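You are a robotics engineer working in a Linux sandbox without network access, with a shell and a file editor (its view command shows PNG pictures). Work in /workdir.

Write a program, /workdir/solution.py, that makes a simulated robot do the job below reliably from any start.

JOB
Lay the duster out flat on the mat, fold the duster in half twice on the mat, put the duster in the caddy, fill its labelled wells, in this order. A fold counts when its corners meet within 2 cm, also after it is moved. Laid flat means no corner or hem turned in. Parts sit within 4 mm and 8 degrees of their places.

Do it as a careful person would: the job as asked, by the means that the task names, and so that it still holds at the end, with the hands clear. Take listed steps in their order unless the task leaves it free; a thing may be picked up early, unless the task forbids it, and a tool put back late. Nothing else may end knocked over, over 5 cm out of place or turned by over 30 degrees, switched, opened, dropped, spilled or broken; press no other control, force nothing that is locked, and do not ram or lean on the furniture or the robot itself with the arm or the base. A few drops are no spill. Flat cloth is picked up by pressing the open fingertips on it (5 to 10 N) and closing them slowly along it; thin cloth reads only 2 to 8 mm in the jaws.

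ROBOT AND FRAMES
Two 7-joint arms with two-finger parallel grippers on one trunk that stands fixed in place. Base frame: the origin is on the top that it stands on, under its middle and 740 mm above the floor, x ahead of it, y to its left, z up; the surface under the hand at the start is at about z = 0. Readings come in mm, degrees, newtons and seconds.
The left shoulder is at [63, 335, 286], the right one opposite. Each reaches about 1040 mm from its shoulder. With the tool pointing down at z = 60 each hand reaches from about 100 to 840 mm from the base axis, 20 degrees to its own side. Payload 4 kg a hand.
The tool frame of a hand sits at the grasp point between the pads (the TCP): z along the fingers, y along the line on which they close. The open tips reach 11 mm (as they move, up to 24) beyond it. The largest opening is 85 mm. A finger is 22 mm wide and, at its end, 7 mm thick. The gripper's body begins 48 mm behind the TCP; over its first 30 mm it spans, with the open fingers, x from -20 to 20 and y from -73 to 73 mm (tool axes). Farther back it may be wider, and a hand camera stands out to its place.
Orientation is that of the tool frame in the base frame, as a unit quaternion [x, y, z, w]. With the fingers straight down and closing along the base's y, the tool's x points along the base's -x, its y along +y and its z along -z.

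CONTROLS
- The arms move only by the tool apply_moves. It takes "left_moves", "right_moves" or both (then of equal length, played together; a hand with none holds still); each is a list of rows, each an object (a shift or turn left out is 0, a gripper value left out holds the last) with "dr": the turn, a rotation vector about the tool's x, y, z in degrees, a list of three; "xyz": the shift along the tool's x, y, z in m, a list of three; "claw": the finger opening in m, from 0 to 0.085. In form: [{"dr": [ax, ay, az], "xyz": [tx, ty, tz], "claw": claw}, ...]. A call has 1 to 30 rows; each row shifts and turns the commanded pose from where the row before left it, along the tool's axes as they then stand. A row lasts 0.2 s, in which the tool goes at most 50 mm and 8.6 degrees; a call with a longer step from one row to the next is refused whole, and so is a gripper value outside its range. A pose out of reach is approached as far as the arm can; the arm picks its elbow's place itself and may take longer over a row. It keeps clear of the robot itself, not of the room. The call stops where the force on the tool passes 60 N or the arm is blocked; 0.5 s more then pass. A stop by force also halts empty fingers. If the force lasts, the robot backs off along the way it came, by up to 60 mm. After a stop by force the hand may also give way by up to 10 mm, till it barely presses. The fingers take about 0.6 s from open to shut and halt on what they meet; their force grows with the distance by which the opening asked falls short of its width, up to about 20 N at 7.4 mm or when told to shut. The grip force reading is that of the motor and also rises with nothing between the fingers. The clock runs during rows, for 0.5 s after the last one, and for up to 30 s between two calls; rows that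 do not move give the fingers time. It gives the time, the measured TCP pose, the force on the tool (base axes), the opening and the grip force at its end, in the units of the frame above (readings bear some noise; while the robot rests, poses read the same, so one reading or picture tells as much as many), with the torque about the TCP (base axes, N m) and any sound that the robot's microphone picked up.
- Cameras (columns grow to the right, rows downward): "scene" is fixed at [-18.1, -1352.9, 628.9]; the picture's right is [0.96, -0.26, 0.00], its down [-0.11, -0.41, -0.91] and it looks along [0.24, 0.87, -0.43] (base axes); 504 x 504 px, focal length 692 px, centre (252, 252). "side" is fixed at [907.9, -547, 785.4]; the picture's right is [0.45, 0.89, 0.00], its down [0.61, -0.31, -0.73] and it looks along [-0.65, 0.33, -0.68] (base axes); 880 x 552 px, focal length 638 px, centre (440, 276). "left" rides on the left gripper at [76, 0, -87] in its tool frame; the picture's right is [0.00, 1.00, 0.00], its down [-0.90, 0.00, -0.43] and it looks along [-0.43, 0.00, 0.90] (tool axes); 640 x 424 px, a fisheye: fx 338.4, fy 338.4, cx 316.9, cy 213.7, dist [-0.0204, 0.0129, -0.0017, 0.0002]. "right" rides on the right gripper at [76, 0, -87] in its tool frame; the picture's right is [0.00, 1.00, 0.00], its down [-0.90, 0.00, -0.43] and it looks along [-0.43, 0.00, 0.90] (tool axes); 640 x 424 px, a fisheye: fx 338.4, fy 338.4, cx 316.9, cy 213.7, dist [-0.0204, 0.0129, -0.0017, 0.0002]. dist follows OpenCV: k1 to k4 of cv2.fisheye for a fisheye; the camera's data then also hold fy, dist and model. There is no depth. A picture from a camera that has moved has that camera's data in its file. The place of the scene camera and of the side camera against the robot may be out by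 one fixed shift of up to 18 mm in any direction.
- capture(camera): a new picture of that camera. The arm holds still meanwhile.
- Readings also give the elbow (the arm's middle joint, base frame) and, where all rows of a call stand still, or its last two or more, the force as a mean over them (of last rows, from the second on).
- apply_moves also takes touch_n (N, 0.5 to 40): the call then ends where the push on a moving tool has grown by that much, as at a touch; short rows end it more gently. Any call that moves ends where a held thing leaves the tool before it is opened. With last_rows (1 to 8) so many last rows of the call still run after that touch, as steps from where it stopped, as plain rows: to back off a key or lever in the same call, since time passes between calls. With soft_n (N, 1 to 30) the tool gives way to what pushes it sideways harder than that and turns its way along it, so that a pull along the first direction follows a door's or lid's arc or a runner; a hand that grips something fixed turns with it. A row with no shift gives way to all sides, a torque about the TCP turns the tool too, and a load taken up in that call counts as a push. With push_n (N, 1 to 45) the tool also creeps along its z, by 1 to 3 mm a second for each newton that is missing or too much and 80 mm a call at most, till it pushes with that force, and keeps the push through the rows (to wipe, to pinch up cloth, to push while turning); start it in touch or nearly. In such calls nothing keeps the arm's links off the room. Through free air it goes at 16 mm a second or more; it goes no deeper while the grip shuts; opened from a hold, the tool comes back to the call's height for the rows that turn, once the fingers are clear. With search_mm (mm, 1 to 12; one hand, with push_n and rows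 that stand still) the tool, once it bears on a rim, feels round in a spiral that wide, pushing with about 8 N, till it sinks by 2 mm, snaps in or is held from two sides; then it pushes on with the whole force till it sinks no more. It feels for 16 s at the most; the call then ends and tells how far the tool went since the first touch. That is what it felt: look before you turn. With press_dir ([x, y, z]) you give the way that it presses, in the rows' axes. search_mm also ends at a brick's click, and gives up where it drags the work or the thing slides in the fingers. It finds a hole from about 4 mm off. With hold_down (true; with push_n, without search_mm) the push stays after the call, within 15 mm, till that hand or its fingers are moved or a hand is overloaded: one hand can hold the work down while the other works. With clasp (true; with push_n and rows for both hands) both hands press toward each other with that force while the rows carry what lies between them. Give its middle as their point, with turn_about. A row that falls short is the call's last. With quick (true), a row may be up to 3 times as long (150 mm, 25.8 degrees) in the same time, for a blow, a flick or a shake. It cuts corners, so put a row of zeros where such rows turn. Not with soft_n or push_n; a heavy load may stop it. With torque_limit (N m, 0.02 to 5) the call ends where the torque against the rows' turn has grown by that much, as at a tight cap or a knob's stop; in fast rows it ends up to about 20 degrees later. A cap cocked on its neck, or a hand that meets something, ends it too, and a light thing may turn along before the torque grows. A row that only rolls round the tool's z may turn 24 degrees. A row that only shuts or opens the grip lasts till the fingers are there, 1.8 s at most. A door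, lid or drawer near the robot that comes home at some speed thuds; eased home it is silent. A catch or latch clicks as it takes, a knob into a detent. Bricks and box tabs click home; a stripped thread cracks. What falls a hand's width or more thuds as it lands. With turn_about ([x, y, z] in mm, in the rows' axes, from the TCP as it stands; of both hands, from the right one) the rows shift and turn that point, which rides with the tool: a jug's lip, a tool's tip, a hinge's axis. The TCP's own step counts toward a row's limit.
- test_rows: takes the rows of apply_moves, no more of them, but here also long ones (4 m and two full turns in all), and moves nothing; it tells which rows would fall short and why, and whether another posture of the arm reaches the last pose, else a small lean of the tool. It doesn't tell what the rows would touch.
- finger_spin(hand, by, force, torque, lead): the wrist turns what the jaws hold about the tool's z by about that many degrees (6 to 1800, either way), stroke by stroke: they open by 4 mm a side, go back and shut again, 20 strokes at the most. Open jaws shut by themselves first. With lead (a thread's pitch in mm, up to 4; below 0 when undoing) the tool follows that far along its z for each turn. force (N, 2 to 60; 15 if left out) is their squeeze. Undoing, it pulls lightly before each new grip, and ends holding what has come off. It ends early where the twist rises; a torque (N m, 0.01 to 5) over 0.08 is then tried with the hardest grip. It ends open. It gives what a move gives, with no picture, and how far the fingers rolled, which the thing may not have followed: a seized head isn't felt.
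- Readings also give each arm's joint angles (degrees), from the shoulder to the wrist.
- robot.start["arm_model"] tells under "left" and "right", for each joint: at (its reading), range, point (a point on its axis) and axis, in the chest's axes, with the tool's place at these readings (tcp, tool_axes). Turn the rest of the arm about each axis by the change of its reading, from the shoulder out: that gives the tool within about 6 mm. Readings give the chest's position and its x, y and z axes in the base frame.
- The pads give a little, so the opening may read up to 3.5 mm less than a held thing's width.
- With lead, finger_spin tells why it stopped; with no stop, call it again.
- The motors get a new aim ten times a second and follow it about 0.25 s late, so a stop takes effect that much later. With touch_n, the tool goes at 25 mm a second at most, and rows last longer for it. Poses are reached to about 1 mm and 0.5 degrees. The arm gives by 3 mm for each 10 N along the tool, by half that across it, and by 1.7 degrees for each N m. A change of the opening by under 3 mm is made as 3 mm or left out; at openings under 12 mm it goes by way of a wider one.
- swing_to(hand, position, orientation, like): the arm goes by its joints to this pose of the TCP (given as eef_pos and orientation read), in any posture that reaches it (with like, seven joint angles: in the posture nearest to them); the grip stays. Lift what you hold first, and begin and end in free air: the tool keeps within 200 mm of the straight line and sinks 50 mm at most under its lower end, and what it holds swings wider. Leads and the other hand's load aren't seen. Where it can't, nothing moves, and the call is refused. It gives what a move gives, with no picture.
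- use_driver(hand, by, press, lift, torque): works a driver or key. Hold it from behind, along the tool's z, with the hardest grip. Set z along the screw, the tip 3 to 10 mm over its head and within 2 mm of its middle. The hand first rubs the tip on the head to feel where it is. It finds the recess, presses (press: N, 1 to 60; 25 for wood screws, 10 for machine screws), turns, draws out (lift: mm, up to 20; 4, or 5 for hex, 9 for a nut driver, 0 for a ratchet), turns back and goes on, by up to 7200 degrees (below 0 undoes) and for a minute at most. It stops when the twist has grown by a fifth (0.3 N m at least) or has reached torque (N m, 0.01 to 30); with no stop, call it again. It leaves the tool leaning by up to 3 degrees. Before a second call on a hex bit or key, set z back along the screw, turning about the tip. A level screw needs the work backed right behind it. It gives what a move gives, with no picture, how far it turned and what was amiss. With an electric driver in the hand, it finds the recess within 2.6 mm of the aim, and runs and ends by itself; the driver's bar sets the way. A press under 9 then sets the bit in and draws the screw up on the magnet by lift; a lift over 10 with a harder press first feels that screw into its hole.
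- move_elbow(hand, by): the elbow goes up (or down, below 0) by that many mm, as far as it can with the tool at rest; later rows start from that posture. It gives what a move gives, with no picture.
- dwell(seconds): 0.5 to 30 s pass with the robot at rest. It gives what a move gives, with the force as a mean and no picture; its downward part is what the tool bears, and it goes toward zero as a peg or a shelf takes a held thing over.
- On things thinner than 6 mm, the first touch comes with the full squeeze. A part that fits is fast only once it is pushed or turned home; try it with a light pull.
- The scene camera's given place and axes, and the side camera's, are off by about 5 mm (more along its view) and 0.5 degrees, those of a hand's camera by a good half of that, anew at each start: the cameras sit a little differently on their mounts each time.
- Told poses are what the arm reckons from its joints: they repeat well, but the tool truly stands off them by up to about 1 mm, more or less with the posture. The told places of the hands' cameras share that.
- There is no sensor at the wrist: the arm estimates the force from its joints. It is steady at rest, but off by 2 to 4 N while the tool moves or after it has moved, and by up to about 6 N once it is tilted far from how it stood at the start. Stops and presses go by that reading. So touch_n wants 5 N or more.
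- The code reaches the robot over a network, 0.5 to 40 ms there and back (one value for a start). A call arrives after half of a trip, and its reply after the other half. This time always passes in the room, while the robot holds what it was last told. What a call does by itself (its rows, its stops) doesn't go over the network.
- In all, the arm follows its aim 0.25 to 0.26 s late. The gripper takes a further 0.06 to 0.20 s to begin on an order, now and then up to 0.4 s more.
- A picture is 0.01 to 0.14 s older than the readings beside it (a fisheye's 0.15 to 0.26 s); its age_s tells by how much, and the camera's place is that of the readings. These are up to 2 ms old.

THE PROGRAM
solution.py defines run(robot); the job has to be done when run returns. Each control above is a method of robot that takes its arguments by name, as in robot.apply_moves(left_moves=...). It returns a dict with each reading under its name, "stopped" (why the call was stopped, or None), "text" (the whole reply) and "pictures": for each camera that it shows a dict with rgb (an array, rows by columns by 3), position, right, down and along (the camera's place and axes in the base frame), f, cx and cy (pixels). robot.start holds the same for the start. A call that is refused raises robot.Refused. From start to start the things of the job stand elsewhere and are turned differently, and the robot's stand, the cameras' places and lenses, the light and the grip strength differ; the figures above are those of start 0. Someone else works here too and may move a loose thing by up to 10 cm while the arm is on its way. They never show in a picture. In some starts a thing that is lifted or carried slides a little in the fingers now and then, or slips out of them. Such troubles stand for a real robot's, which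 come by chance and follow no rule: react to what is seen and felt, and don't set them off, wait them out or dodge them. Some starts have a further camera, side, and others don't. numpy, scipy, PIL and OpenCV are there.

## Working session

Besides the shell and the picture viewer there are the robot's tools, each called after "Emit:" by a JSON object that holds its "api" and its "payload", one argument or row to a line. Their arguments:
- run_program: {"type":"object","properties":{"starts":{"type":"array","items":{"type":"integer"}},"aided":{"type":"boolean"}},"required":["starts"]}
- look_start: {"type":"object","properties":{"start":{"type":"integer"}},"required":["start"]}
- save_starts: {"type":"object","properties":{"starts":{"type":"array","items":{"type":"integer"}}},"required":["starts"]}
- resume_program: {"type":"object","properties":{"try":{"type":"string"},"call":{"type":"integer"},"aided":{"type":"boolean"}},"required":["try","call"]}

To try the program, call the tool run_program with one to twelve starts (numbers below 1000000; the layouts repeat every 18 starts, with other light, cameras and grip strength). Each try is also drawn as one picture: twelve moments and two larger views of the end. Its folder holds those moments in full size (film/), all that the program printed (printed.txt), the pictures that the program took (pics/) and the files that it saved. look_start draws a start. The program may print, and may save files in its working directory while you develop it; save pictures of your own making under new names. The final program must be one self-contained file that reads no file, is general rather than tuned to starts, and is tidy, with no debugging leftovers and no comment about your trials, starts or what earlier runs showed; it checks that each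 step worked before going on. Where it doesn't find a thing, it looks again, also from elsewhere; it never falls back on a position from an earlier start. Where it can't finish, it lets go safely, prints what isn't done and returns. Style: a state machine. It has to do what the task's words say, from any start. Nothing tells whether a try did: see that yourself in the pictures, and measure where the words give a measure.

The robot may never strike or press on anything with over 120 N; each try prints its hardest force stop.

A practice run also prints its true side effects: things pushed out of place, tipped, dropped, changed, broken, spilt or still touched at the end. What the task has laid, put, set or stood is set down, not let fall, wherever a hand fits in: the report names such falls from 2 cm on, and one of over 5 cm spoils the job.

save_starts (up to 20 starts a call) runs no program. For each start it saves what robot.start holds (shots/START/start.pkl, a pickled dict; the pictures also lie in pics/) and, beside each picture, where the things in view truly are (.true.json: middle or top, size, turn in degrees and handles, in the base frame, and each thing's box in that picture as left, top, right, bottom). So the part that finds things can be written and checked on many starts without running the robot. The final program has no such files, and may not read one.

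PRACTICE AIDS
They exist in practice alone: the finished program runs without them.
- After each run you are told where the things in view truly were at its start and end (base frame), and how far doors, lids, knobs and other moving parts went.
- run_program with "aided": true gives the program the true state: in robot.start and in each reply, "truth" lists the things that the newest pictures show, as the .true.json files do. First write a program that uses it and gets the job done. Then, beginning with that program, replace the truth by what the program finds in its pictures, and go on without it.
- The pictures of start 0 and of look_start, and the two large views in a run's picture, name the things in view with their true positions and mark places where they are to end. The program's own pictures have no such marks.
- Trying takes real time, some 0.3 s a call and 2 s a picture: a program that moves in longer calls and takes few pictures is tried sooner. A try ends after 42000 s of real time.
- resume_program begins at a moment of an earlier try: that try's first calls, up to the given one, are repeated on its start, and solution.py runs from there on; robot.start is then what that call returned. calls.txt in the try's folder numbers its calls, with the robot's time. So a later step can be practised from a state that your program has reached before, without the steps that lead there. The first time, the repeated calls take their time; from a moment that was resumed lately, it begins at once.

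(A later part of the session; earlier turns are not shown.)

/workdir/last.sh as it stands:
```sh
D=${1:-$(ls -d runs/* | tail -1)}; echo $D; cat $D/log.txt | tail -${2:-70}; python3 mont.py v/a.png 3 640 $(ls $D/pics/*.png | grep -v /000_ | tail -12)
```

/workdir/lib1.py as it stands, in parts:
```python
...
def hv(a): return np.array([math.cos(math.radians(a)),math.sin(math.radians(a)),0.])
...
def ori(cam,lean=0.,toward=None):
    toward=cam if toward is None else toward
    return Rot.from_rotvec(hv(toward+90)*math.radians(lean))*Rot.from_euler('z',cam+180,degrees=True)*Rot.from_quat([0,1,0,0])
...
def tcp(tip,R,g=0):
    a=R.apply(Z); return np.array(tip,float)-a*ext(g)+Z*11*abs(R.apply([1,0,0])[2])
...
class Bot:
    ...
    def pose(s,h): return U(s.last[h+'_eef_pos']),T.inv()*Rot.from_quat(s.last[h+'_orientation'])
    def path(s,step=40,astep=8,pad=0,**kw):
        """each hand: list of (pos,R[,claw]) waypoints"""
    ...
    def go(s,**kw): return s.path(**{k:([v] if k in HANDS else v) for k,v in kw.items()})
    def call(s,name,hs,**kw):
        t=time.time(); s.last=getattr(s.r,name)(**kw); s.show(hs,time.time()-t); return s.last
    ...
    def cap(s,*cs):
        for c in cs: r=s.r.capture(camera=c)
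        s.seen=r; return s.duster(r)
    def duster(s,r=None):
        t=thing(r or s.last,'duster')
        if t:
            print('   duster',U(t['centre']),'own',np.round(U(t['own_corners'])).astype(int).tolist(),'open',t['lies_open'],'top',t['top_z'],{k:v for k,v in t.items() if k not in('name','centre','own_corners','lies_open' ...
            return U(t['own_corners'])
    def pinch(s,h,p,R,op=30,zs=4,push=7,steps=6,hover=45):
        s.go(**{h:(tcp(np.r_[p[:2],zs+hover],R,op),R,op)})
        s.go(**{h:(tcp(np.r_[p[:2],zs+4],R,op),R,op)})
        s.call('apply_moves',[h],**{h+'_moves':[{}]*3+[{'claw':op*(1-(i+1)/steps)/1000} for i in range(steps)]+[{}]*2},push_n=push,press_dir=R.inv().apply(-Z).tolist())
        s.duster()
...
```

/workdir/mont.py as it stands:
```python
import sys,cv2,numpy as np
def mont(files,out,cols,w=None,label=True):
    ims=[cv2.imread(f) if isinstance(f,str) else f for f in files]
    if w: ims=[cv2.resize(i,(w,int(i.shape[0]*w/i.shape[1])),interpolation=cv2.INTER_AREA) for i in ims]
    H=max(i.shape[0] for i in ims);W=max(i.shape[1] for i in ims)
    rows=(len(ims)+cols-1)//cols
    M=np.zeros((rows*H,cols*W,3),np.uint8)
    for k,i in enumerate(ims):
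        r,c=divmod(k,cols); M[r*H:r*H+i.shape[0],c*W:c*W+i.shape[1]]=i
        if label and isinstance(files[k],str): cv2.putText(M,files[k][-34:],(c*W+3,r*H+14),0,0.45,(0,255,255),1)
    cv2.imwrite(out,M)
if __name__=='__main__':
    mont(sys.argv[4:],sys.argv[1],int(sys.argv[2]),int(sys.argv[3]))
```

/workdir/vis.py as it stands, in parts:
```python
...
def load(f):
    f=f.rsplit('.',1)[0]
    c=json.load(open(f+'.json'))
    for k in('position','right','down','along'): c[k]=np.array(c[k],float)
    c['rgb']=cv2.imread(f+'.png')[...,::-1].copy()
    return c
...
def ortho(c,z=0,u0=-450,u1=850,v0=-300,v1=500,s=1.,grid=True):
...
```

View /workdir/v/a.png

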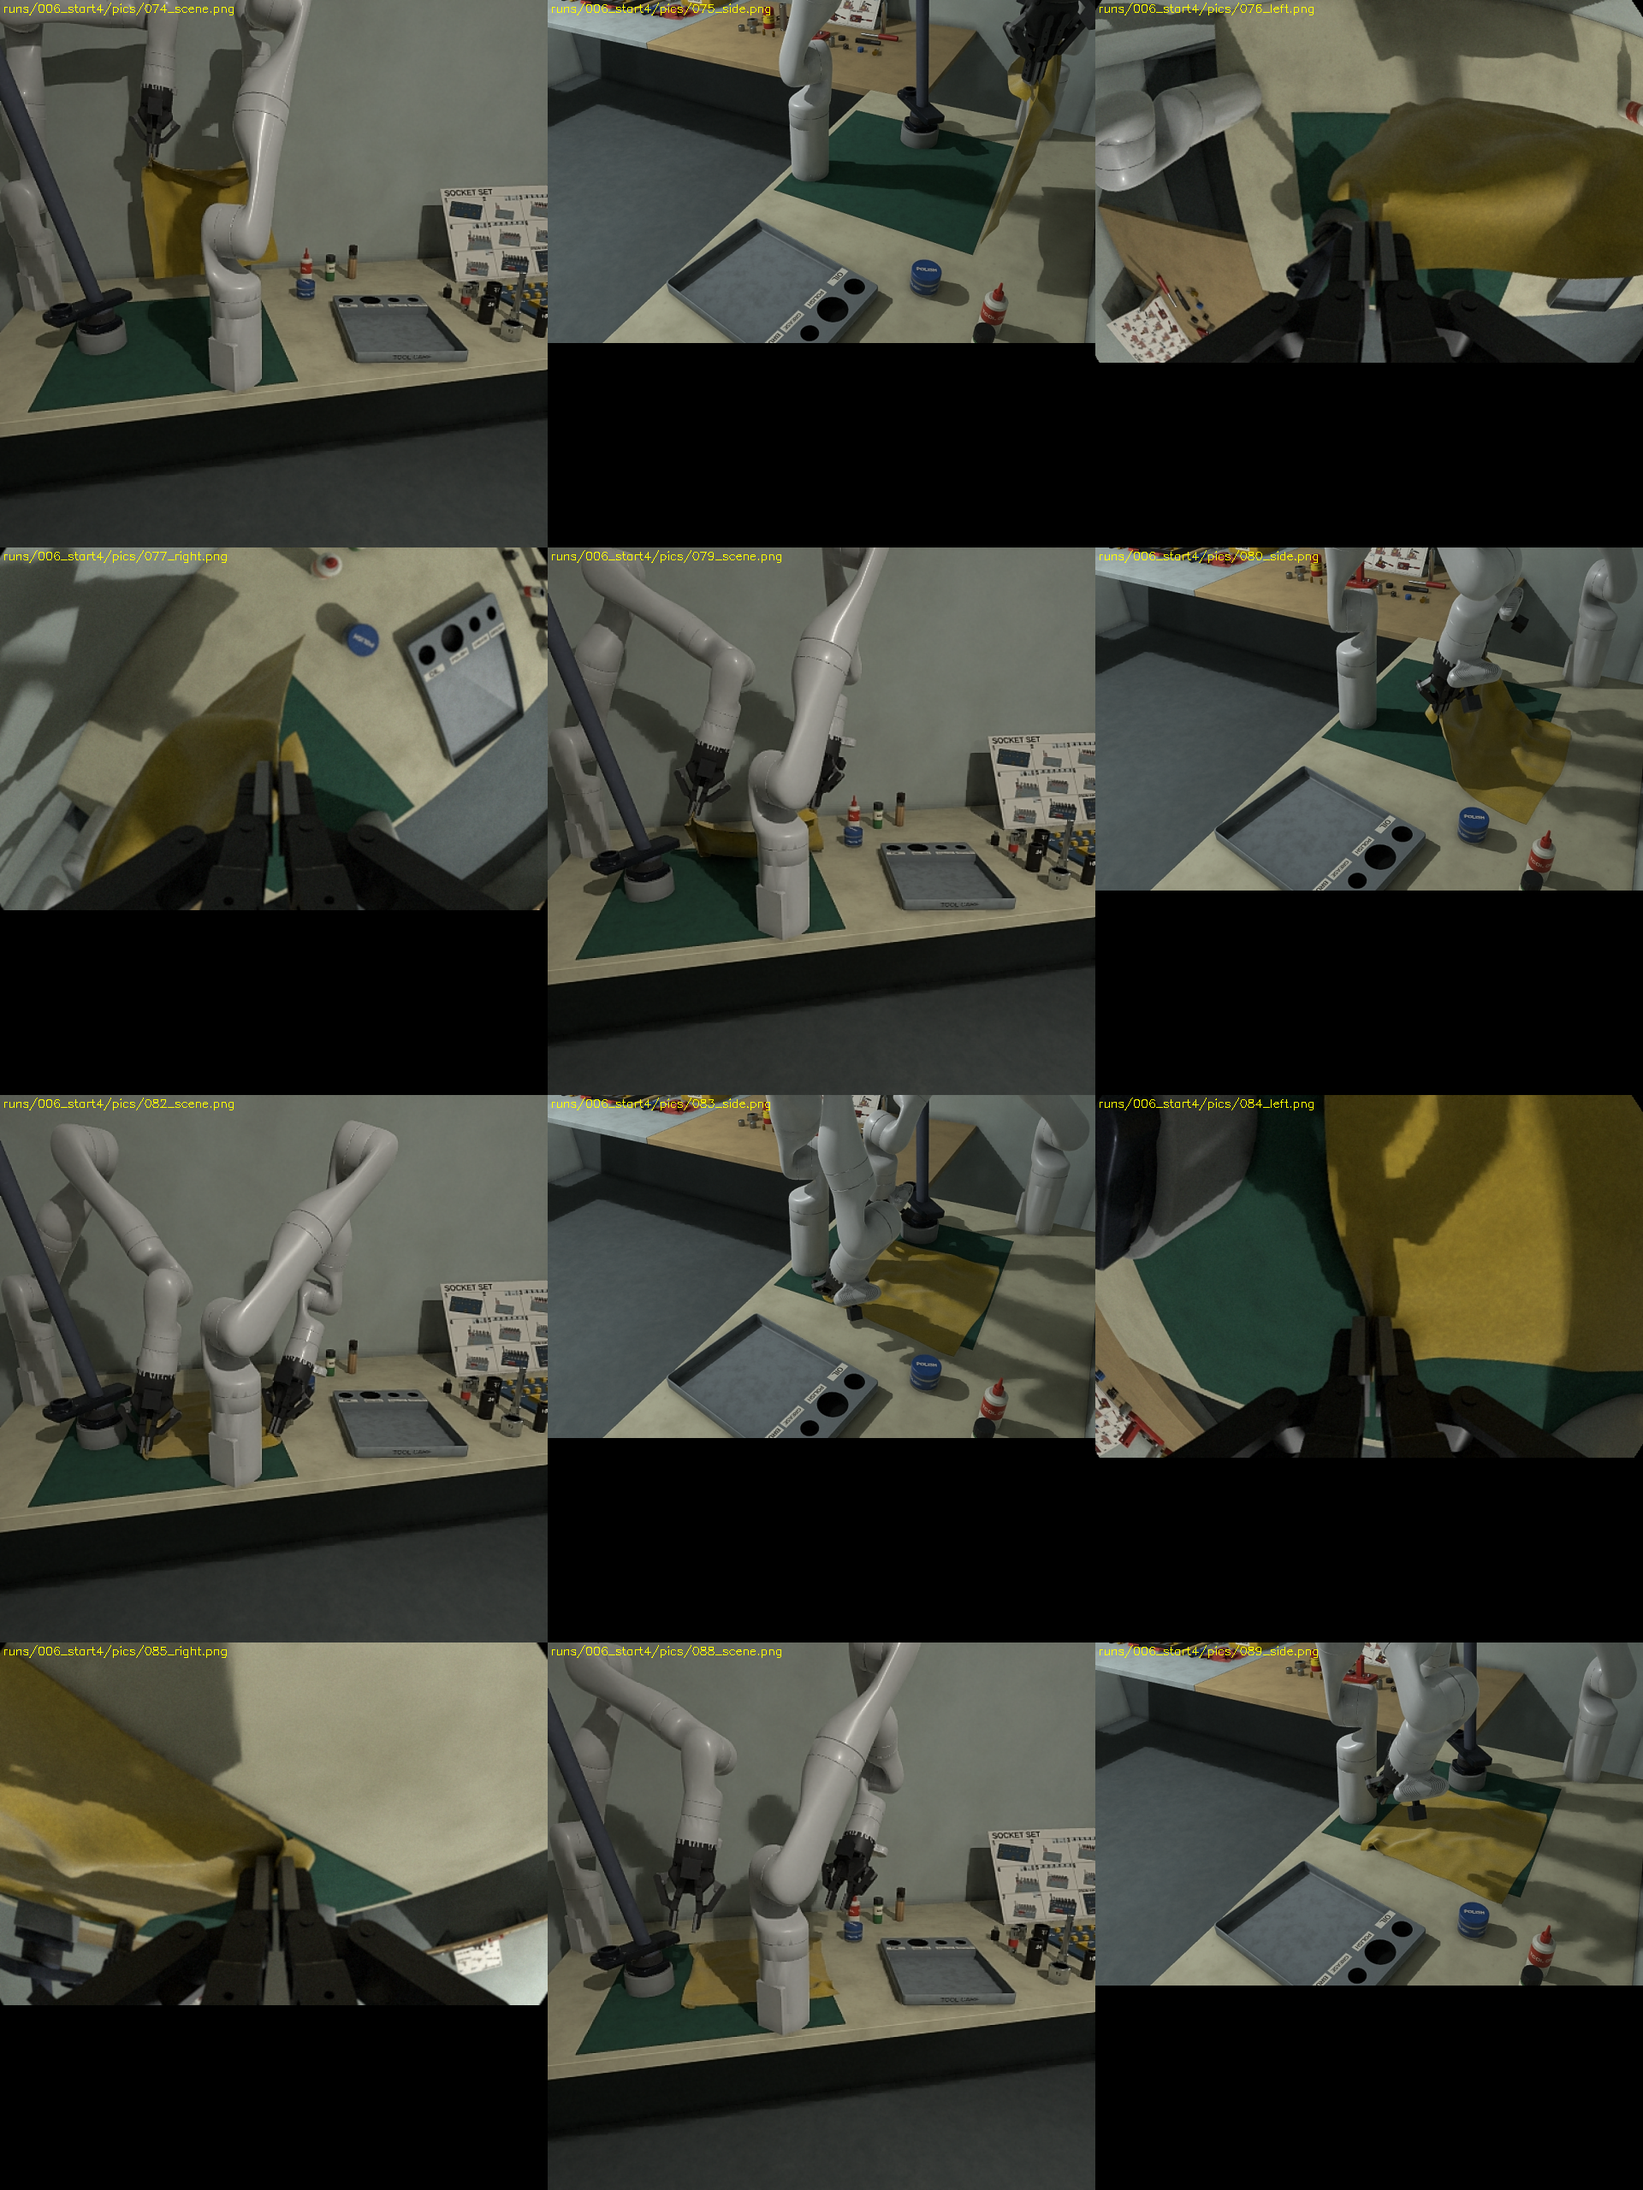

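```bash
cd /workdir; cat >> lib1.py <<'E'
def pair(m,a,S): return np.array(m,float)-hv(a)*S/2,np.array(m,float)+hv(a)*S/2
def slide(b,push,n,**hs):
    rows={}
    for h,d in hs.items():
        R=b.pose(h)[1]; rows[h+'_moves']=[{}]*3+[{'xyz':(R.inv().apply(np.array(d,float))/n/1000).tolist()}]*n
    kw={}
    if len(hs)==1: kw['press_dir']=R.inv().apply(-Z).tolist()
    b.call('apply_moves',list(hs),push_n=push,**rows,**kw); b.duster()
def top(b):
    b.go(right=([330,60,250],ori(45,10)))
    b.go(left=([60,60,380],ori(0,-12),85))
    b.cap('left')
E
cat > e5.py <<'E'
def run(robot):
    b=Bot(robot)
    b.go(left=([0,0,250],ori(45,0)))
    top(b)
    c=b.duster(b.seen)
    RL=ori(-45,15,45);RR=ori(45,35)
    pl=c[3]+[0,14,0];pr=c[0]+[-12,14,0]
    b.path(left=[(pl+[30,30,200],RL,0),(tcp(pl+Z*30,RL),RL),(tcp(np.r_[pl[:2],6],RL),RL)],right=[(pr+[30,30,200],RR,0),(tcp(pr+Z*30,RR),RR),(tcp(np.r_[pr[:2],6],RR),RR)])
    slide(b,4,10,left=[-40,-20,0],right=[20,-20,0])
    b.cap('left','right')
    b.go(left=(b.pose('left')[0]+[30,30,150],None),right=(b.pose('right')[0]+[30,30,150],None))
    top(b)
E
cat lib1.py e5.py > solution.py; tail -3 runs/006_start4/calls.txt
cat > orth.py <<'E'
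import sys
from vis import *
from mont import mont
fs=sys.argv[1:]
mont([ortho(load(f),2,-160,340,-200,300,1.5,grid=False) for f in fs],'v/b.png',min(len(fs),2 if len(fs)==4 else 3))
E
```

```text
68 128.4 s apply_moves
69 128.4 s capture
70 128.4 s capture
```

Emit:
{"api": "resume_program", "payload": {
  "try": "006_start4",
  "call": 70,
  "aided": true
}}

```text
start 4: the program ran to its end; ended at 145 s after 12 calls; force stops 0; side effects: duster is still touched; picture: runs/007_start4/film.png
truly, at the start (base frame, mm): duster middle [393.0, -526.0, 17.0], its own corners [[247.0, -512.0, 12.0], [364.0, -676.0, 5.0], [498.0, -587.0, 5.0], [402.0, -381.0, 5.0]], 34% lying open; mat top [110.0, -103.0, 2.0], turned 45.0 degrees; caddy top [391.0, -525.0, 4.0], turned 34.0 degrees; caddy middle [423.0, -503.0, 13.0], turned -56.0 degrees; tool oil dropper middle [174.0, -436.0, 54.0], turned -32.0 degrees; polish tin middle [396.0, -254.0, 23.0], turned 71.0 degrees; grease stick middle [266.0, -404.0, 40.0], turned 110.0 degrees; round brush middle [287.0, -322.0, 53.0], turned -50.0 degrees; deep twenty-four socket middle [585.0, -682.0, 33.0], turned -57.0 degrees; spark plug socket middle [641.0, -623.0, 32.0], turned -66.0 degrees; short thirty-two socket middle [524.0, -744.0, 19.0], turned 151.0 degrees; tall socket extension middle [639.0, -740.0, 63.0], turned -75.0 degrees; deep eighteen socket middle [576.0, -797.0, 33.0], turned 165.0 degrees; drive adaptor middle [705.0, -565.0, 20.0], turned -58.0 degrees; deep twenty-seven socket middle [699.0, -679.0, 33.0], turned -60.0 degrees; short twenty-four socket middle [756.0, -619.0, 19.0], turned 175.0 degrees
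truly, at the end (base frame, mm): duster middle [162.0, -120.0, 4.0], its own corners [[150.0, -363.0, 3.0], [409.0, -149.0, 3.0], [177.0, 121.0, 3.0], [-52.0, -140.0, 3.0]], 92% lying open; mat top [110.0, -103.0, 2.0], turned 45.0 degrees; caddy top [389.0, -526.0, 4.0], turned 35.0 degrees; caddy middle [421.0, -504.0, 13.0], turned -55.0 degrees; tool oil dropper middle [601.0, -171.0, 54.0], turned 146.0 degrees; polish tin middle [488.0, -234.0, 23.0], turned 67.0 degrees; grease stick middle [652.0, -227.0, 40.0], turned -96.0 degrees; round brush middle [708.0, -276.0, 53.0], turned 85.0 degrees
```

```bash
cd /workdir; sh last.sh; python3 mont.py v/a.png 2 900 $(ls runs/007*/pics/*.png | tail -4)
```

```text
runs/007_start4
t=130.1 rt=1 l [ -0.1  -0.6 249.6] F=[0.7, 0.5, 0.6] gap=30.5 g=0.0 J=[ 84  20   1  92   0  67 -83] elb=[-224  183  680] 
t=131.4 rt=1 r [330.3  60.  250.3] F=[-0.5, -0.4, 0.4] gap=30.0 g=0.1 J=[-24  17 -37 102   8  74 -16] elb=[ 242 -157  688] 
t=133.3 rt=1 l [ 59.9  59.8 380.2] F=[-0.1, 1.5, -0.4] gap=85.1 g=0.1 J=[ 74  12  -4  81   8  77 -33] elb=[-265  235  698] 
   duster [79.9 47.4  4. ] own [[250, -120, 1], [269, 206, 1], [-88, 222, 3], [-49, -122, 3]] open 0.91 top 22.0 {}
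   duster [79.9 47.4  4. ] own [[250, -120, 1], [269, 206, 1], [-88, 222, 3], [-49, -122, 3]] open 0.91 top 22.0 {}
t=136.4 rt=3 l [ -44.8 -104.5   30.1] F=[-0.3, 0.3, -0.5] gap=0.0 g=18.0 J=[ 77  46 -16 100  -7  36   8] elb=[-83 118 580] 
t=136.4 rt=3 r [248.2 -96.6  31.9] F=[-0.8, -0.2, -0.4] gap=0.0 g=19.7 J=[-22  46 -26 127  23  48 -24] elb=[405 -81 578] 
t=139.5 rt=8 l [ -83.5 -125.1   28.1] F=[1.2, -0.3, 3.2] gap=0.0 g=18.2 J=[ 82  45 -16 103  -8  32   4] elb=[-101   98  585] 
t=139.5 rt=8 r [ 264.5 -119.7   26. ] F=[-0.4, 2.5, 3.8] gap=0.0 g=18.7 J=[-25  47 -23 128  25  47 -21] elb=[414 -97 576] 
   duster [48.8 24.7  4. ] own [[212, -156, 3], [244, 179, 3], [-111, 206, 3], [-89, -143, 3]] open 0.92 top 24.0 {}
   duster [48.8 24.7  4. ] own [[212, -156, 3], [244, 179, 3], [-111, 206, 3], [-89, -143, 3]] open 0.92 top 24.0 {}
t=141.0 rt=3 l [-54.  -95.7 178.5] F=[0.3, 0.7, -1.6] gap=0.0 g=18.1 J=[ 75  30 -17  95  -8  56   4] elb=[-158  171  650] 
t=141.0 rt=3 r [294.2 -89.3 174.8] F=[-1.1, -0.3, 1.6] gap=0.0 g=19.1 J=[-30  28 -32 115  13  77 -10] elb=[ 315 -153  659] 
t=142.6 rt=3 r [328.9  61.4 249.8] F=[-1.4, -0.5, 0.7] gap=0.0 g=18.8 J=[-22  18 -36 101   8  75 -16] elb=[ 242 -154  688] 
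t=145.4 rt=6 l [ 59.7  59.  379.4] F=[-0.2, -0.3, 2.8] gap=84.8 g=0.0 J=[ 75  12  -3  81   7  77 -34] elb=[-266  233  698] 
   duster [48.8 24.7  4. ] own [[212, -156, 3], [244, 179, 3], [-111, 206, 3], [-88, -141, 3]] open 0.92 top 23.0 {}
```

View /workdir/v/a.png

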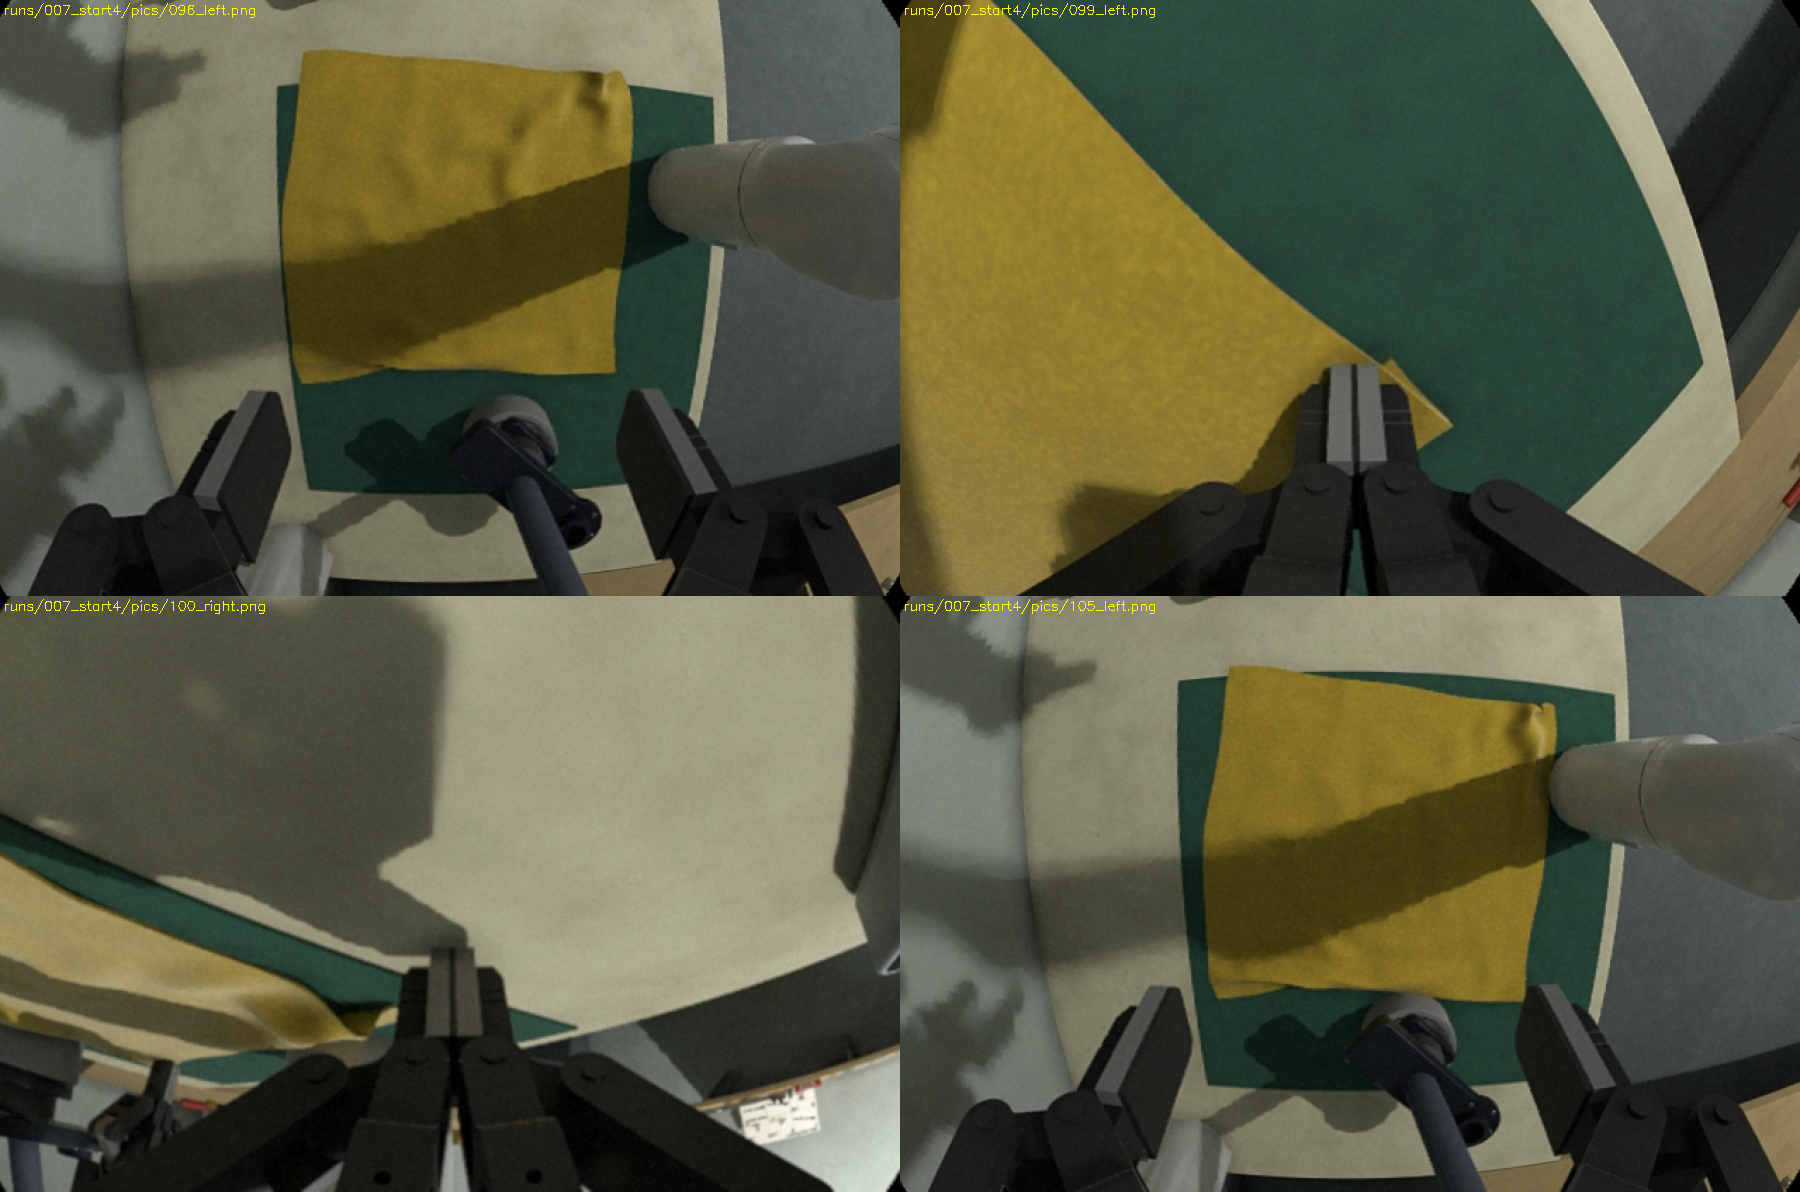

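```bash
cd /workdir; cat > e6.py <<'E'
def trial(b,k,out,inset,op,push=6):
    """k: corner index; out: heading of the closing line, outward"""
    c=b.cap('right')
    p=c[k]+inset
    R=ori(out+90 if out<0 else out-90,0)
    b.pinch('right',p,R,op=op,zs=2,push=push,steps=5)
    b.cap('left')
    inw=-hv(45)
    b.go(right=(b.pose('right')[0]+Z*70+inw*15,None),step=20)
    b.cap('left','right')
    b.go(right=(tcp(np.r_[p[:2],4],R)-hv(out)*op/2,None),step=20)
    b.go(right=(tcp(np.r_[p[:2],3],R),None,op),step=4,pad=2)
    b.cap('left')
    b.go(right=(b.pose('right')[0]+Z*90,None))
    b.cap('left')
def run(robot):
    b=Bot(robot)
    b.go(left=([130,300,90],ori(140,30,140),85),right=([244,179,120],ori(-45,0),30))
    trial(b,1,45,-hv(45)*12,30)
    trial(b,1,90,np.array([-13,-11,0]),30)
    trial(b,1,45,-hv(45)*20,20)
E
sed -i 's/b.go(left=(\[130,300,90\],ori(140,30,140),85)/b.go(left=([150,235,70],ori(80,25,150),85)/' e6.py
cat lib1.py e6.py > solution.py; tail -1 runs/007_start4/calls.txt
```

```text
82 145.4 s capture
```

Emit:
{"api": "resume_program", "payload": {
  "try": "007_start4",
  "call": 82,
  "aided": true
}}

```text
start 4: the program ran to its end; ended at 182 s after 40 calls; force stops 0; side effects: none; picture: runs/008_start4/film.png
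truly, at the start (base frame, mm): duster middle [393.0, -526.0, 17.0], its own corners [[247.0, -512.0, 12.0], [364.0, -676.0, 5.0], [498.0, -587.0, 5.0], [402.0, -381.0, 5.0]], 34% lying open; mat top [110.0, -103.0, 2.0], turned 45.0 degrees; caddy top [391.0, -525.0, 4.0], turned 34.0 degrees; caddy middle [423.0, -503.0, 13.0], turned -56.0 degrees; tool oil dropper middle [174.0, -436.0, 54.0], turned -32.0 degrees; polish tin middle [396.0, -254.0, 23.0], turned 71.0 degrees; grease stick middle [266.0, -404.0, 40.0], turned 110.0 degrees; round brush middle [287.0, -322.0, 53.0], turned -50.0 degrees; deep twenty-four socket middle [585.0, -682.0, 33.0], turned -57.0 degrees; spark plug socket middle [641.0, -623.0, 32.0], turned -66.0 degrees; short thirty-two socket middle [524.0, -744.0, 19.0], turned 151.0 degrees; tall socket extension middle [639.0, -740.0, 63.0], turned -75.0 degrees; deep eighteen socket middle [576.0, -797.0, 33.0], turned 165.0 degrees; drive adaptor middle [705.0, -565.0, 20.0], turned -58.0 degrees; deep twenty-seven socket middle [699.0, -679.0, 33.0], turned -60.0 degrees; short twenty-four socket middle [756.0, -619.0, 19.0], turned 175.0 degrees
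truly, at the end (base frame, mm): duster middle [186.0, -126.0, 5.0], its own corners [[158.0, -374.0, 5.0], [407.0, -156.0, 10.0], [215.0, 114.0, 3.0], [-27.0, -138.0, 3.0]], 91% lying open; mat top [110.0, -103.0, 2.0], turned 45.0 degrees; caddy top [389.0, -526.0, 4.0], turned 35.0 degrees; caddy middle [421.0, -504.0, 13.0], turned -55.0 degrees; tool oil dropper middle [601.0, -171.0, 54.0], turned 146.0 degrees; polish tin middle [488.0, -234.0, 23.0], turned 67.0 degrees; grease stick middle [652.0, -227.0, 40.0], turned -96.0 degrees; round brush middle [708.0, -276.0, 53.0], turned 85.0 degrees
```

```bash
cd /workdir; sh last.sh | uniq; python3 mont.py v/a.png 4 480 $(ls runs/008*/pics/*.png | tail -18 | grep left)
```

```text
runs/008_start4
t=148.3 rt=7 l [150.3 236.5  70.7] F=[0.6, 0.3, 1.6] gap=84.8 g=0.0 J=[ 30  36 -13 118 -46   9 -30] elb=[-107  337  629] 
t=148.3 rt=7 r [245.3 179.7 119.4] F=[-0.1, -0.7, 0.4] gap=30.0 g=0.0 J=[  19   27  -12  112    9   42 -126] elb=[213 -30 662] 
   duster [48.8 24.7  4. ] own [[212, -156, 3], [244, 179, 3], [-111, 206, 3], [-88, -141, 3]] open 0.92 top 23.0 {}
t=149.4 rt=2 r [235.7 170.   71.3] F=[0.2, -0.2, 1.2] gap=30.0 g=0.1 J=[  19   32  -12  117   11   32 -129] elb=[225  -1 645] 
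t=150.4 rt=2 r [235.  170.7  29.5] F=[1.2, -1.5, 1.1] gap=30.0 g=0.0 J=[  21   37   -9  118   12   25 -130] elb=[231  33 622] 
t=153.7 rt=8 r [235.3 170.8  27.5] F=[-0.2, -0.9, 5.6] gap=2.0 g=23.8 J=[  22   37   -9  118   12   25 -130] elb=[231  35 621] 
   duster [58.  33.9  4. ] own [[218, -159, 5], [235, 172, 8], [-103, 215, 3], [-79, -132, 3]] open 0.92 top 22.0 {}
t=155.2 rt=4 r [224.3 160.2  95.3] F=[-0.2, 0.1, -0.1] gap=2.0 g=25.0 J=[  21   27  -11  118    9   35 -128] elb=[209 -23 660] 
   duster [59.4 33.9  9. ] own [[220, -159, 7], [224, 161, 75], [-98, 217, 3], [-78, -130, 3]] open 0.9 top 78.0 {}
t=156.5 rt=4 r [225.2 159.7  28.1] F=[1.2, -1.0, 0.9] gap=2.0 g=24.4 J=[  24   36   -7  121   11   23 -130] elb=[220  33 626] 
t=158.2 rt=4 r [235.3 170.3  27.3] F=[0.5, -0.7, 0.8] gap=30.0 g=0.7 J=[  22   37   -9  119   12   25 -130] elb=[230  35 621] 
   duster [59.4 33.9  4. ] own [[220, -159, 6], [236, 173, 15], [-98, 217, 3], [-78, -130, 3]] open 0.92 top 21.0 {}
t=159.4 rt=2 r [235.7 169.6 117.4] F=[0.4, 0.3, -0.7] gap=30.0 g=0.1 J=[  19   26  -12  114    8   40 -126] elb=[209 -35 665] 
   duster [60.1 34.6  4. ] own [[220, -159, 6], [243, 177, 13], [-98, 217, 3], [-78, -130, 3]] open 0.92 top 21.0 {}
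t=161.1 rt=1 r [229.1 167.3  69.8] F=[1.5, -0.8, -0.2] gap=29.7 g=0.1 J=[ 13  33 -22 117  21  34 -94] elb=[250  -6 640] 
t=162.0 rt=1 r [229. 166.  30.] F=[1.0, 0.5, 0.1] gap=30.0 g=0.0 J=[ 16  38 -18 119  26  26 -98] elb=[257  25 619] 
t=164.7 rt=8 r [229.2 166.6  27.7] F=[0.8, -1.5, 5.4] gap=2.0 g=24.7 J=[ 16  38 -17 120  26  25 -99] elb=[253  27 619] 
   duster [67.9 38.2  5. ] own [[224, -156, 8], [245, 161, 4], [-83, 226, 3], [-73, -124, 3]] open 0.9 top 22.0 {}
t=166.0 rt=5 r [218.9 155.4  96.1] F=[0.2, 1.0, -0.9] gap=2.0 g=24.7 J=[ 12  28 -24 119  19  36 -94] elb=[235 -33 658] 
   duster [68.6 37.5 12. ] own [[225, -156, 8], [228, 160, 68], [-72, 229, 3], [-73, -122, 3]] open 0.86 top 82.0 {}
t=167.3 rt=4 r [229.7 151.9  28.1] F=[-0.3, -2.2, 3.6] gap=2.0 g=25.0 J=[ 15  37 -18 122  26  24 -99] elb=[255  20 623] 
t=169.1 rt=4 r [229.8 165.5  27.2] F=[-0.4, -1.8, 3.9] gap=30.0 g=0.3 J=[ 16  38 -18 120  26  26 -99] elb=[255  27 618] 
   duster [69.3 36.8  5. ] own [[226, -156, 6], [238, 166, 11], [-74, 228, 3], [-73, -122, 3]] open 0.89 top 22.0 {}
t=170.2 rt=3 r [229.9 165.7 116.7] F=[0.5, -0.3, -0.3] gap=30.0 g=0.0 J=[ 10  27 -25 115  18  41 -91] elb=[239 -45 662] 
   duster [69.3 36.8  5. ] own [[226, -156, 6], [239, 171, 11], [-74, 228, 3], [-73, -122, 3]] open 0.89 top 22.0 {}
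t=171.9 rt=1 r [225.1 156.4  71. ] F=[-0.1, 0.3, 1.3] gap=19.9 g=0.1 J=[  21   30  -11  120   11   31 -130] elb=[216  -5 650] 
t=173.1 rt=2 r [223.9 157.3  30.8] F=[-0.7, -0.2, 0.5] gap=19.9 g=0.0 J=[  22   36   -9  121   12   24 -130] elb=[224  29 627] 
t=177.2 rt=13 r [224.9 158.3  27.6] F=[0.1, -0.4, 6.0] gap=2.0 g=25.2 J=[  23   36   -8  121   12   24 -130] elb=[224  32 625] 
   duster [69.3 38.2  5. ] own [[225, -157, 5], [232, 165, 8], [-79, 228, 3], [-73, -122, 3]] open 0.9 top 22.0 {}
t=178.5 rt=5 r [213.9 146.2  95.9] F=[0.1, 0.0, 0.1] gap=2.0 g=25.0 J=[  22   26  -11  120    8   34 -128] elb=[202 -30 665] 
   duster [68.6 37.5 10. ] own [[225, -158, 6], [223, 158, 64], [-79, 228, 3], [-72, -122, 3]] open 0.88 top 78.0 {}
t=179.9 rt=6 r [217.2 150.3  28.3] F=[-0.1, -0.8, 1.3] gap=2.0 g=24.3 J=[  25   36   -7  123   10   22 -130] elb=[215  31 628] 
t=181.4 rt=4 r [225.3 157.1  27.5] F=[-0.8, -1.0, 2.6] gap=19.9 g=0.0 J=[  23   36   -8  121   12   24 -130] elb=[224  32 625] 
   duster [70.  37.5  5. ] own [[226, -158, 5], [241, 175, 12], [-79, 228, 3], [-72, -122, 3]] open 0.91 top 23.0 {}
t=182.5 rt=2 r [225.4 157.  117.4] F=[0.4, -0.7, 0.7] gap=19.9 g=0.1 J=[  20   24  -11  117    7   39 -126] elb=[203 -42 670] 
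   duster [70.  37.5  5. ] own [[226, -158, 5], [247, 173, 10], [-79, 228, 3], [-72, -122, 3]] open 0.91 top 22.0 {}
```

View /workdir/v/a.png

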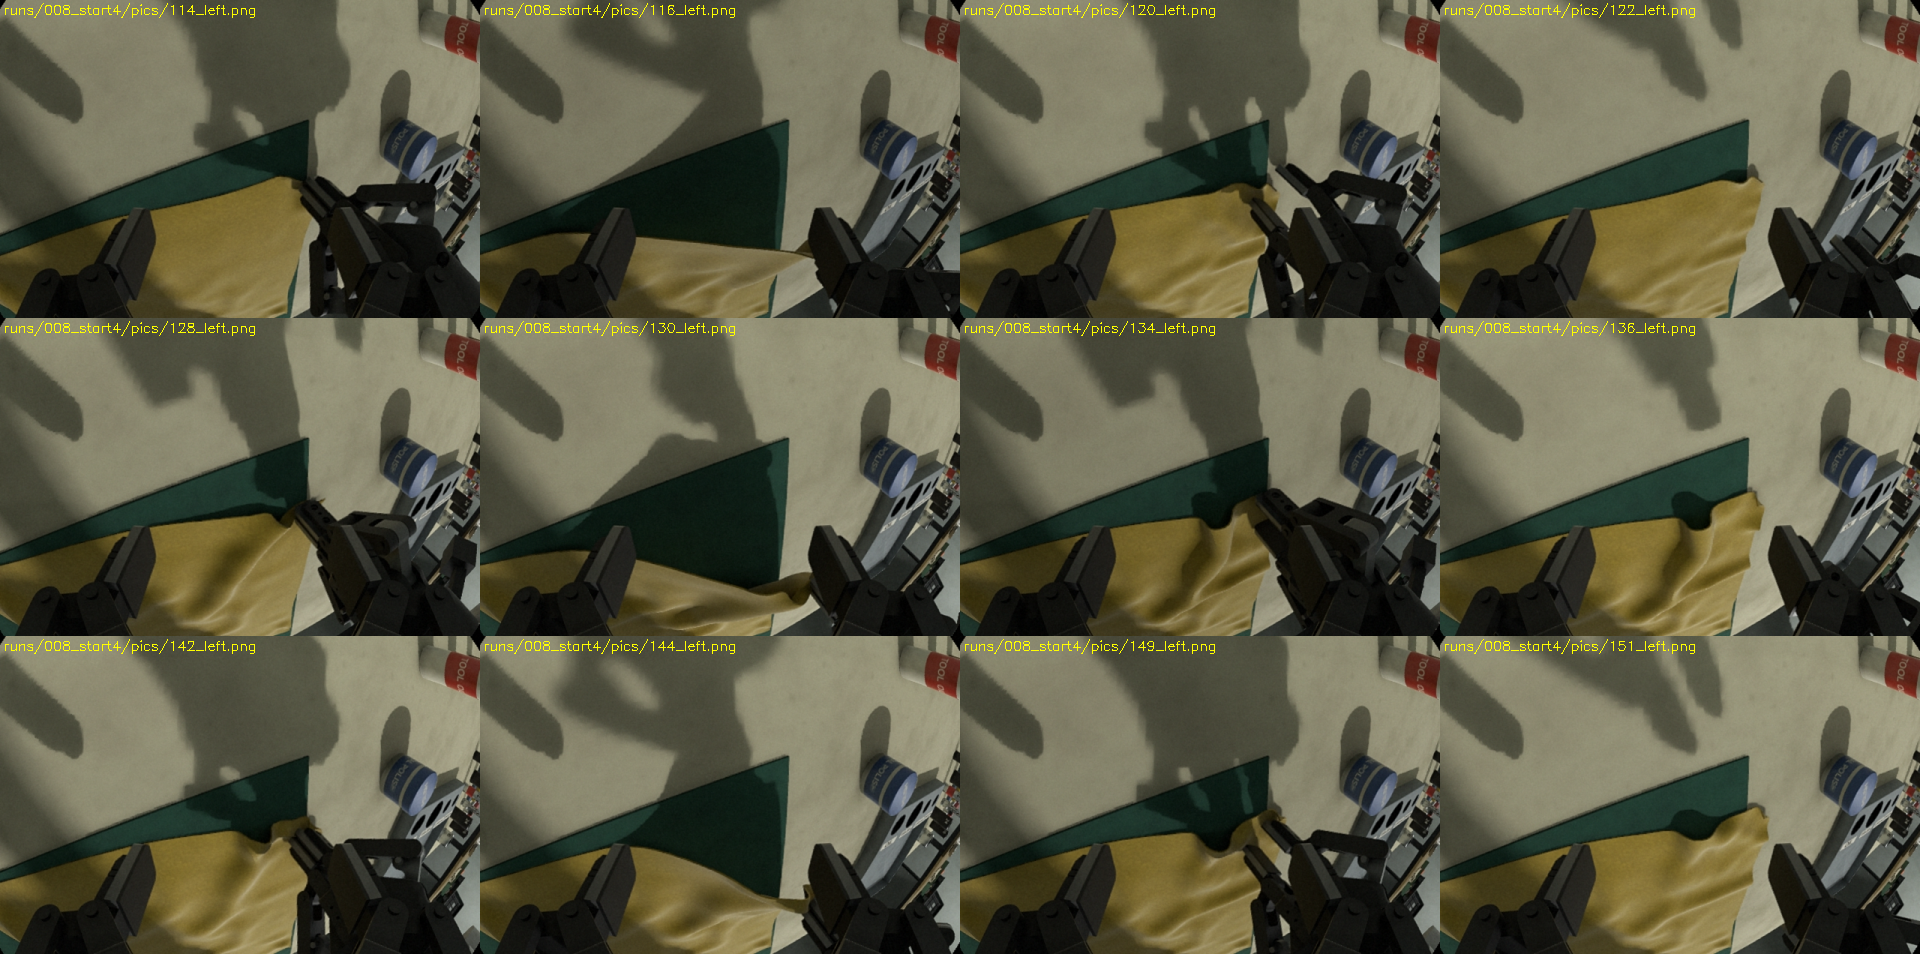

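```bash
cd /workdir; cat >> lib1.py <<'E'
def loc(b,h,d): return (b.pose(h)[1].inv().apply(np.array(d,float))/1000).tolist()
def tipgrip(b,h,c,out,R,op=30,inset=27,push=6,zs=2,steps=5,follow=1.):
    """corner c, outward heading; the inner finger stays put"""
    p=np.r_[c[:2],0]-hv(out)*(inset-op/2)
    b.path(**{h:[(tcp(p+Z*(zs+45),R,op),R,op),(tcp(p+Z*(zs+4),R,op),R,op)]})
    d=loc(b,h,-hv(out)*op/2/steps*follow)
    b.call('apply_moves',[h],**{h+'_moves':[{}]*3+[{'claw':op*(1-(i+1)/steps)/1000,'xyz':d} for i in range(steps)]+[{}]*2},push_n=push,press_dir=R.inv().apply(-Z).tolist())
    b.duster()
def laydown(b,A,S,mid,fin):
    pass
E
cat > e7.py <<'E'
def run(robot):
    b=Bot(robot)
    c=b.duster(robot.start)
    b.go(left=([100,220,200],ori(70,10,150)),right=([240,160,150],ori(-45,0),30))
    b.go(left=([-60,210,150],ori(45,0),30))
    tipgrip(b,'right',c[1],45,ori(-45,0))
    c=b.cap('right')
    tipgrip(b,'left',c[2],135,ori(45,0))
    b.cap('left')
    S=322
    L=[];Rr=[]
    for m,S_,RL,RR in[([90,170,100],305,ori(40),ori(-40)),([100,120,300],S,ori(20),ori(-20)),([100,200,410],S,ori(0),ori(0)),([100,290,385],S,ori(0),ori(0))]:
        l,r=pair(m,0,S_);L.append((l,RL));Rr.append((r,RR))
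    b.path(left=L,right=Rr,step=30,pad=3)
    b.cap('scene','side')
    L=[];Rr=[]
    for m,RL,RR in[([98,280,360],ori(0),ori(0)),([96,220,320],ori(-10),ori(10,5)),([90,40,165],ori(-35,20,20),ori(35,20,45))]:
        l,r=pair(m,0,S);L.append((l,RL));Rr.append((r,RR))
    b.path(left=L,right=Rr,step=25)
    b.cap('side')
    RL=ori(-45,15,45);RR=ori(45,35)
    b.go(left=(tcp([-78,-100,6],RL),RL),right=(tcp([244,-100,6],RR),RR),step=20)
    b.cap('left','right')
    pl,pr=b.pose('left')[0],b.pose('right')[0]
    b.go(left=(pl+hv(-135)*12,None,25),right=(pr+hv(-45)*12,None,25),step=4,pad=1);b.duster()
    b.go(left=(pl+hv(-135)*45,None),right=(pr+hv(-45)*45,None),step=8);b.duster()
    b.go(left=(b.pose('left')[0]+[30,10,150],None),right=(b.pose('right')[0]+[30,30,150],None))
    top(b)
E
cat lib1.py e7.py > solution.py; tail -1 runs/008_start4/calls.txt
```

```text
122 182.5 s capture
```

Emit:
{"api": "resume_program", "payload": {
  "try": "008_start4",
  "call": 122,
  "aided": true
}}

```text
start 4: the program ran to its end; ended at 214 s after 22 calls; force stops 0; side effects: none; picture: runs/009_start4/film.png
truly, at the start (base frame, mm): duster middle [393.0, -526.0, 17.0], its own corners [[247.0, -512.0, 12.0], [364.0, -676.0, 5.0], [498.0, -587.0, 5.0], [402.0, -381.0, 5.0]], 34% lying open; mat top [110.0, -103.0, 2.0], turned 45.0 degrees; caddy top [391.0, -525.0, 4.0], turned 34.0 degrees; caddy middle [423.0, -503.0, 13.0], turned -56.0 degrees; tool oil dropper middle [174.0, -436.0, 54.0], turned -32.0 degrees; polish tin middle [396.0, -254.0, 23.0], turned 71.0 degrees; grease stick middle [266.0, -404.0, 40.0], turned 110.0 degrees; round brush middle [287.0, -322.0, 53.0], turned -50.0 degrees; deep twenty-four socket middle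 [585.0, -682.0, 33.0], turned -57.0 degrees; spark plug socket middle [641.0, -623.0, 32.0], turned -66.0 degrees; short thirty-two socket middle [524.0, -744.0, 19.0], turned 151.0 degrees; tall socket extension middle [639.0, -740.0, 63.0], turned -75.0 degrees; deep eighteen socket middle [576.0, -797.0, 33.0], turned 165.0 degrees; drive adaptor middle [705.0, -565.0, 20.0], turned -58.0 degrees; deep twenty-seven socket middle [699.0, -679.0, 33.0], turned -60.0 degrees; short twenty-four socket middle [756.0, -619.0, 19.0], turned 175.0 degrees
truly, at the end (base frame, mm): duster middle [206.0, -145.0, 3.0], its own corners [[461.0, -144.0, 3.0], [208.0, -370.0, 13.0], [-27.0, -156.0, 3.0], [207.0, 105.0, 4.0]], 98% lying open; mat top [110.0, -103.0, 2.0], turned 45.0 degrees; caddy top [389.0, -526.0, 4.0], turned 35.0 degrees; caddy middle [421.0, -504.0, 13.0], turned -55.0 degrees; tool oil dropper middle [601.0, -171.0, 54.0], turned 146.0 degrees; polish tin middle [488.0, -234.0, 23.0], turned 67.0 degrees; grease stick middle [652.0, -227.0, 40.0], turned -96.0 degrees; round brush middle [708.0, -276.0, 53.0], turned 85.0 degrees
```

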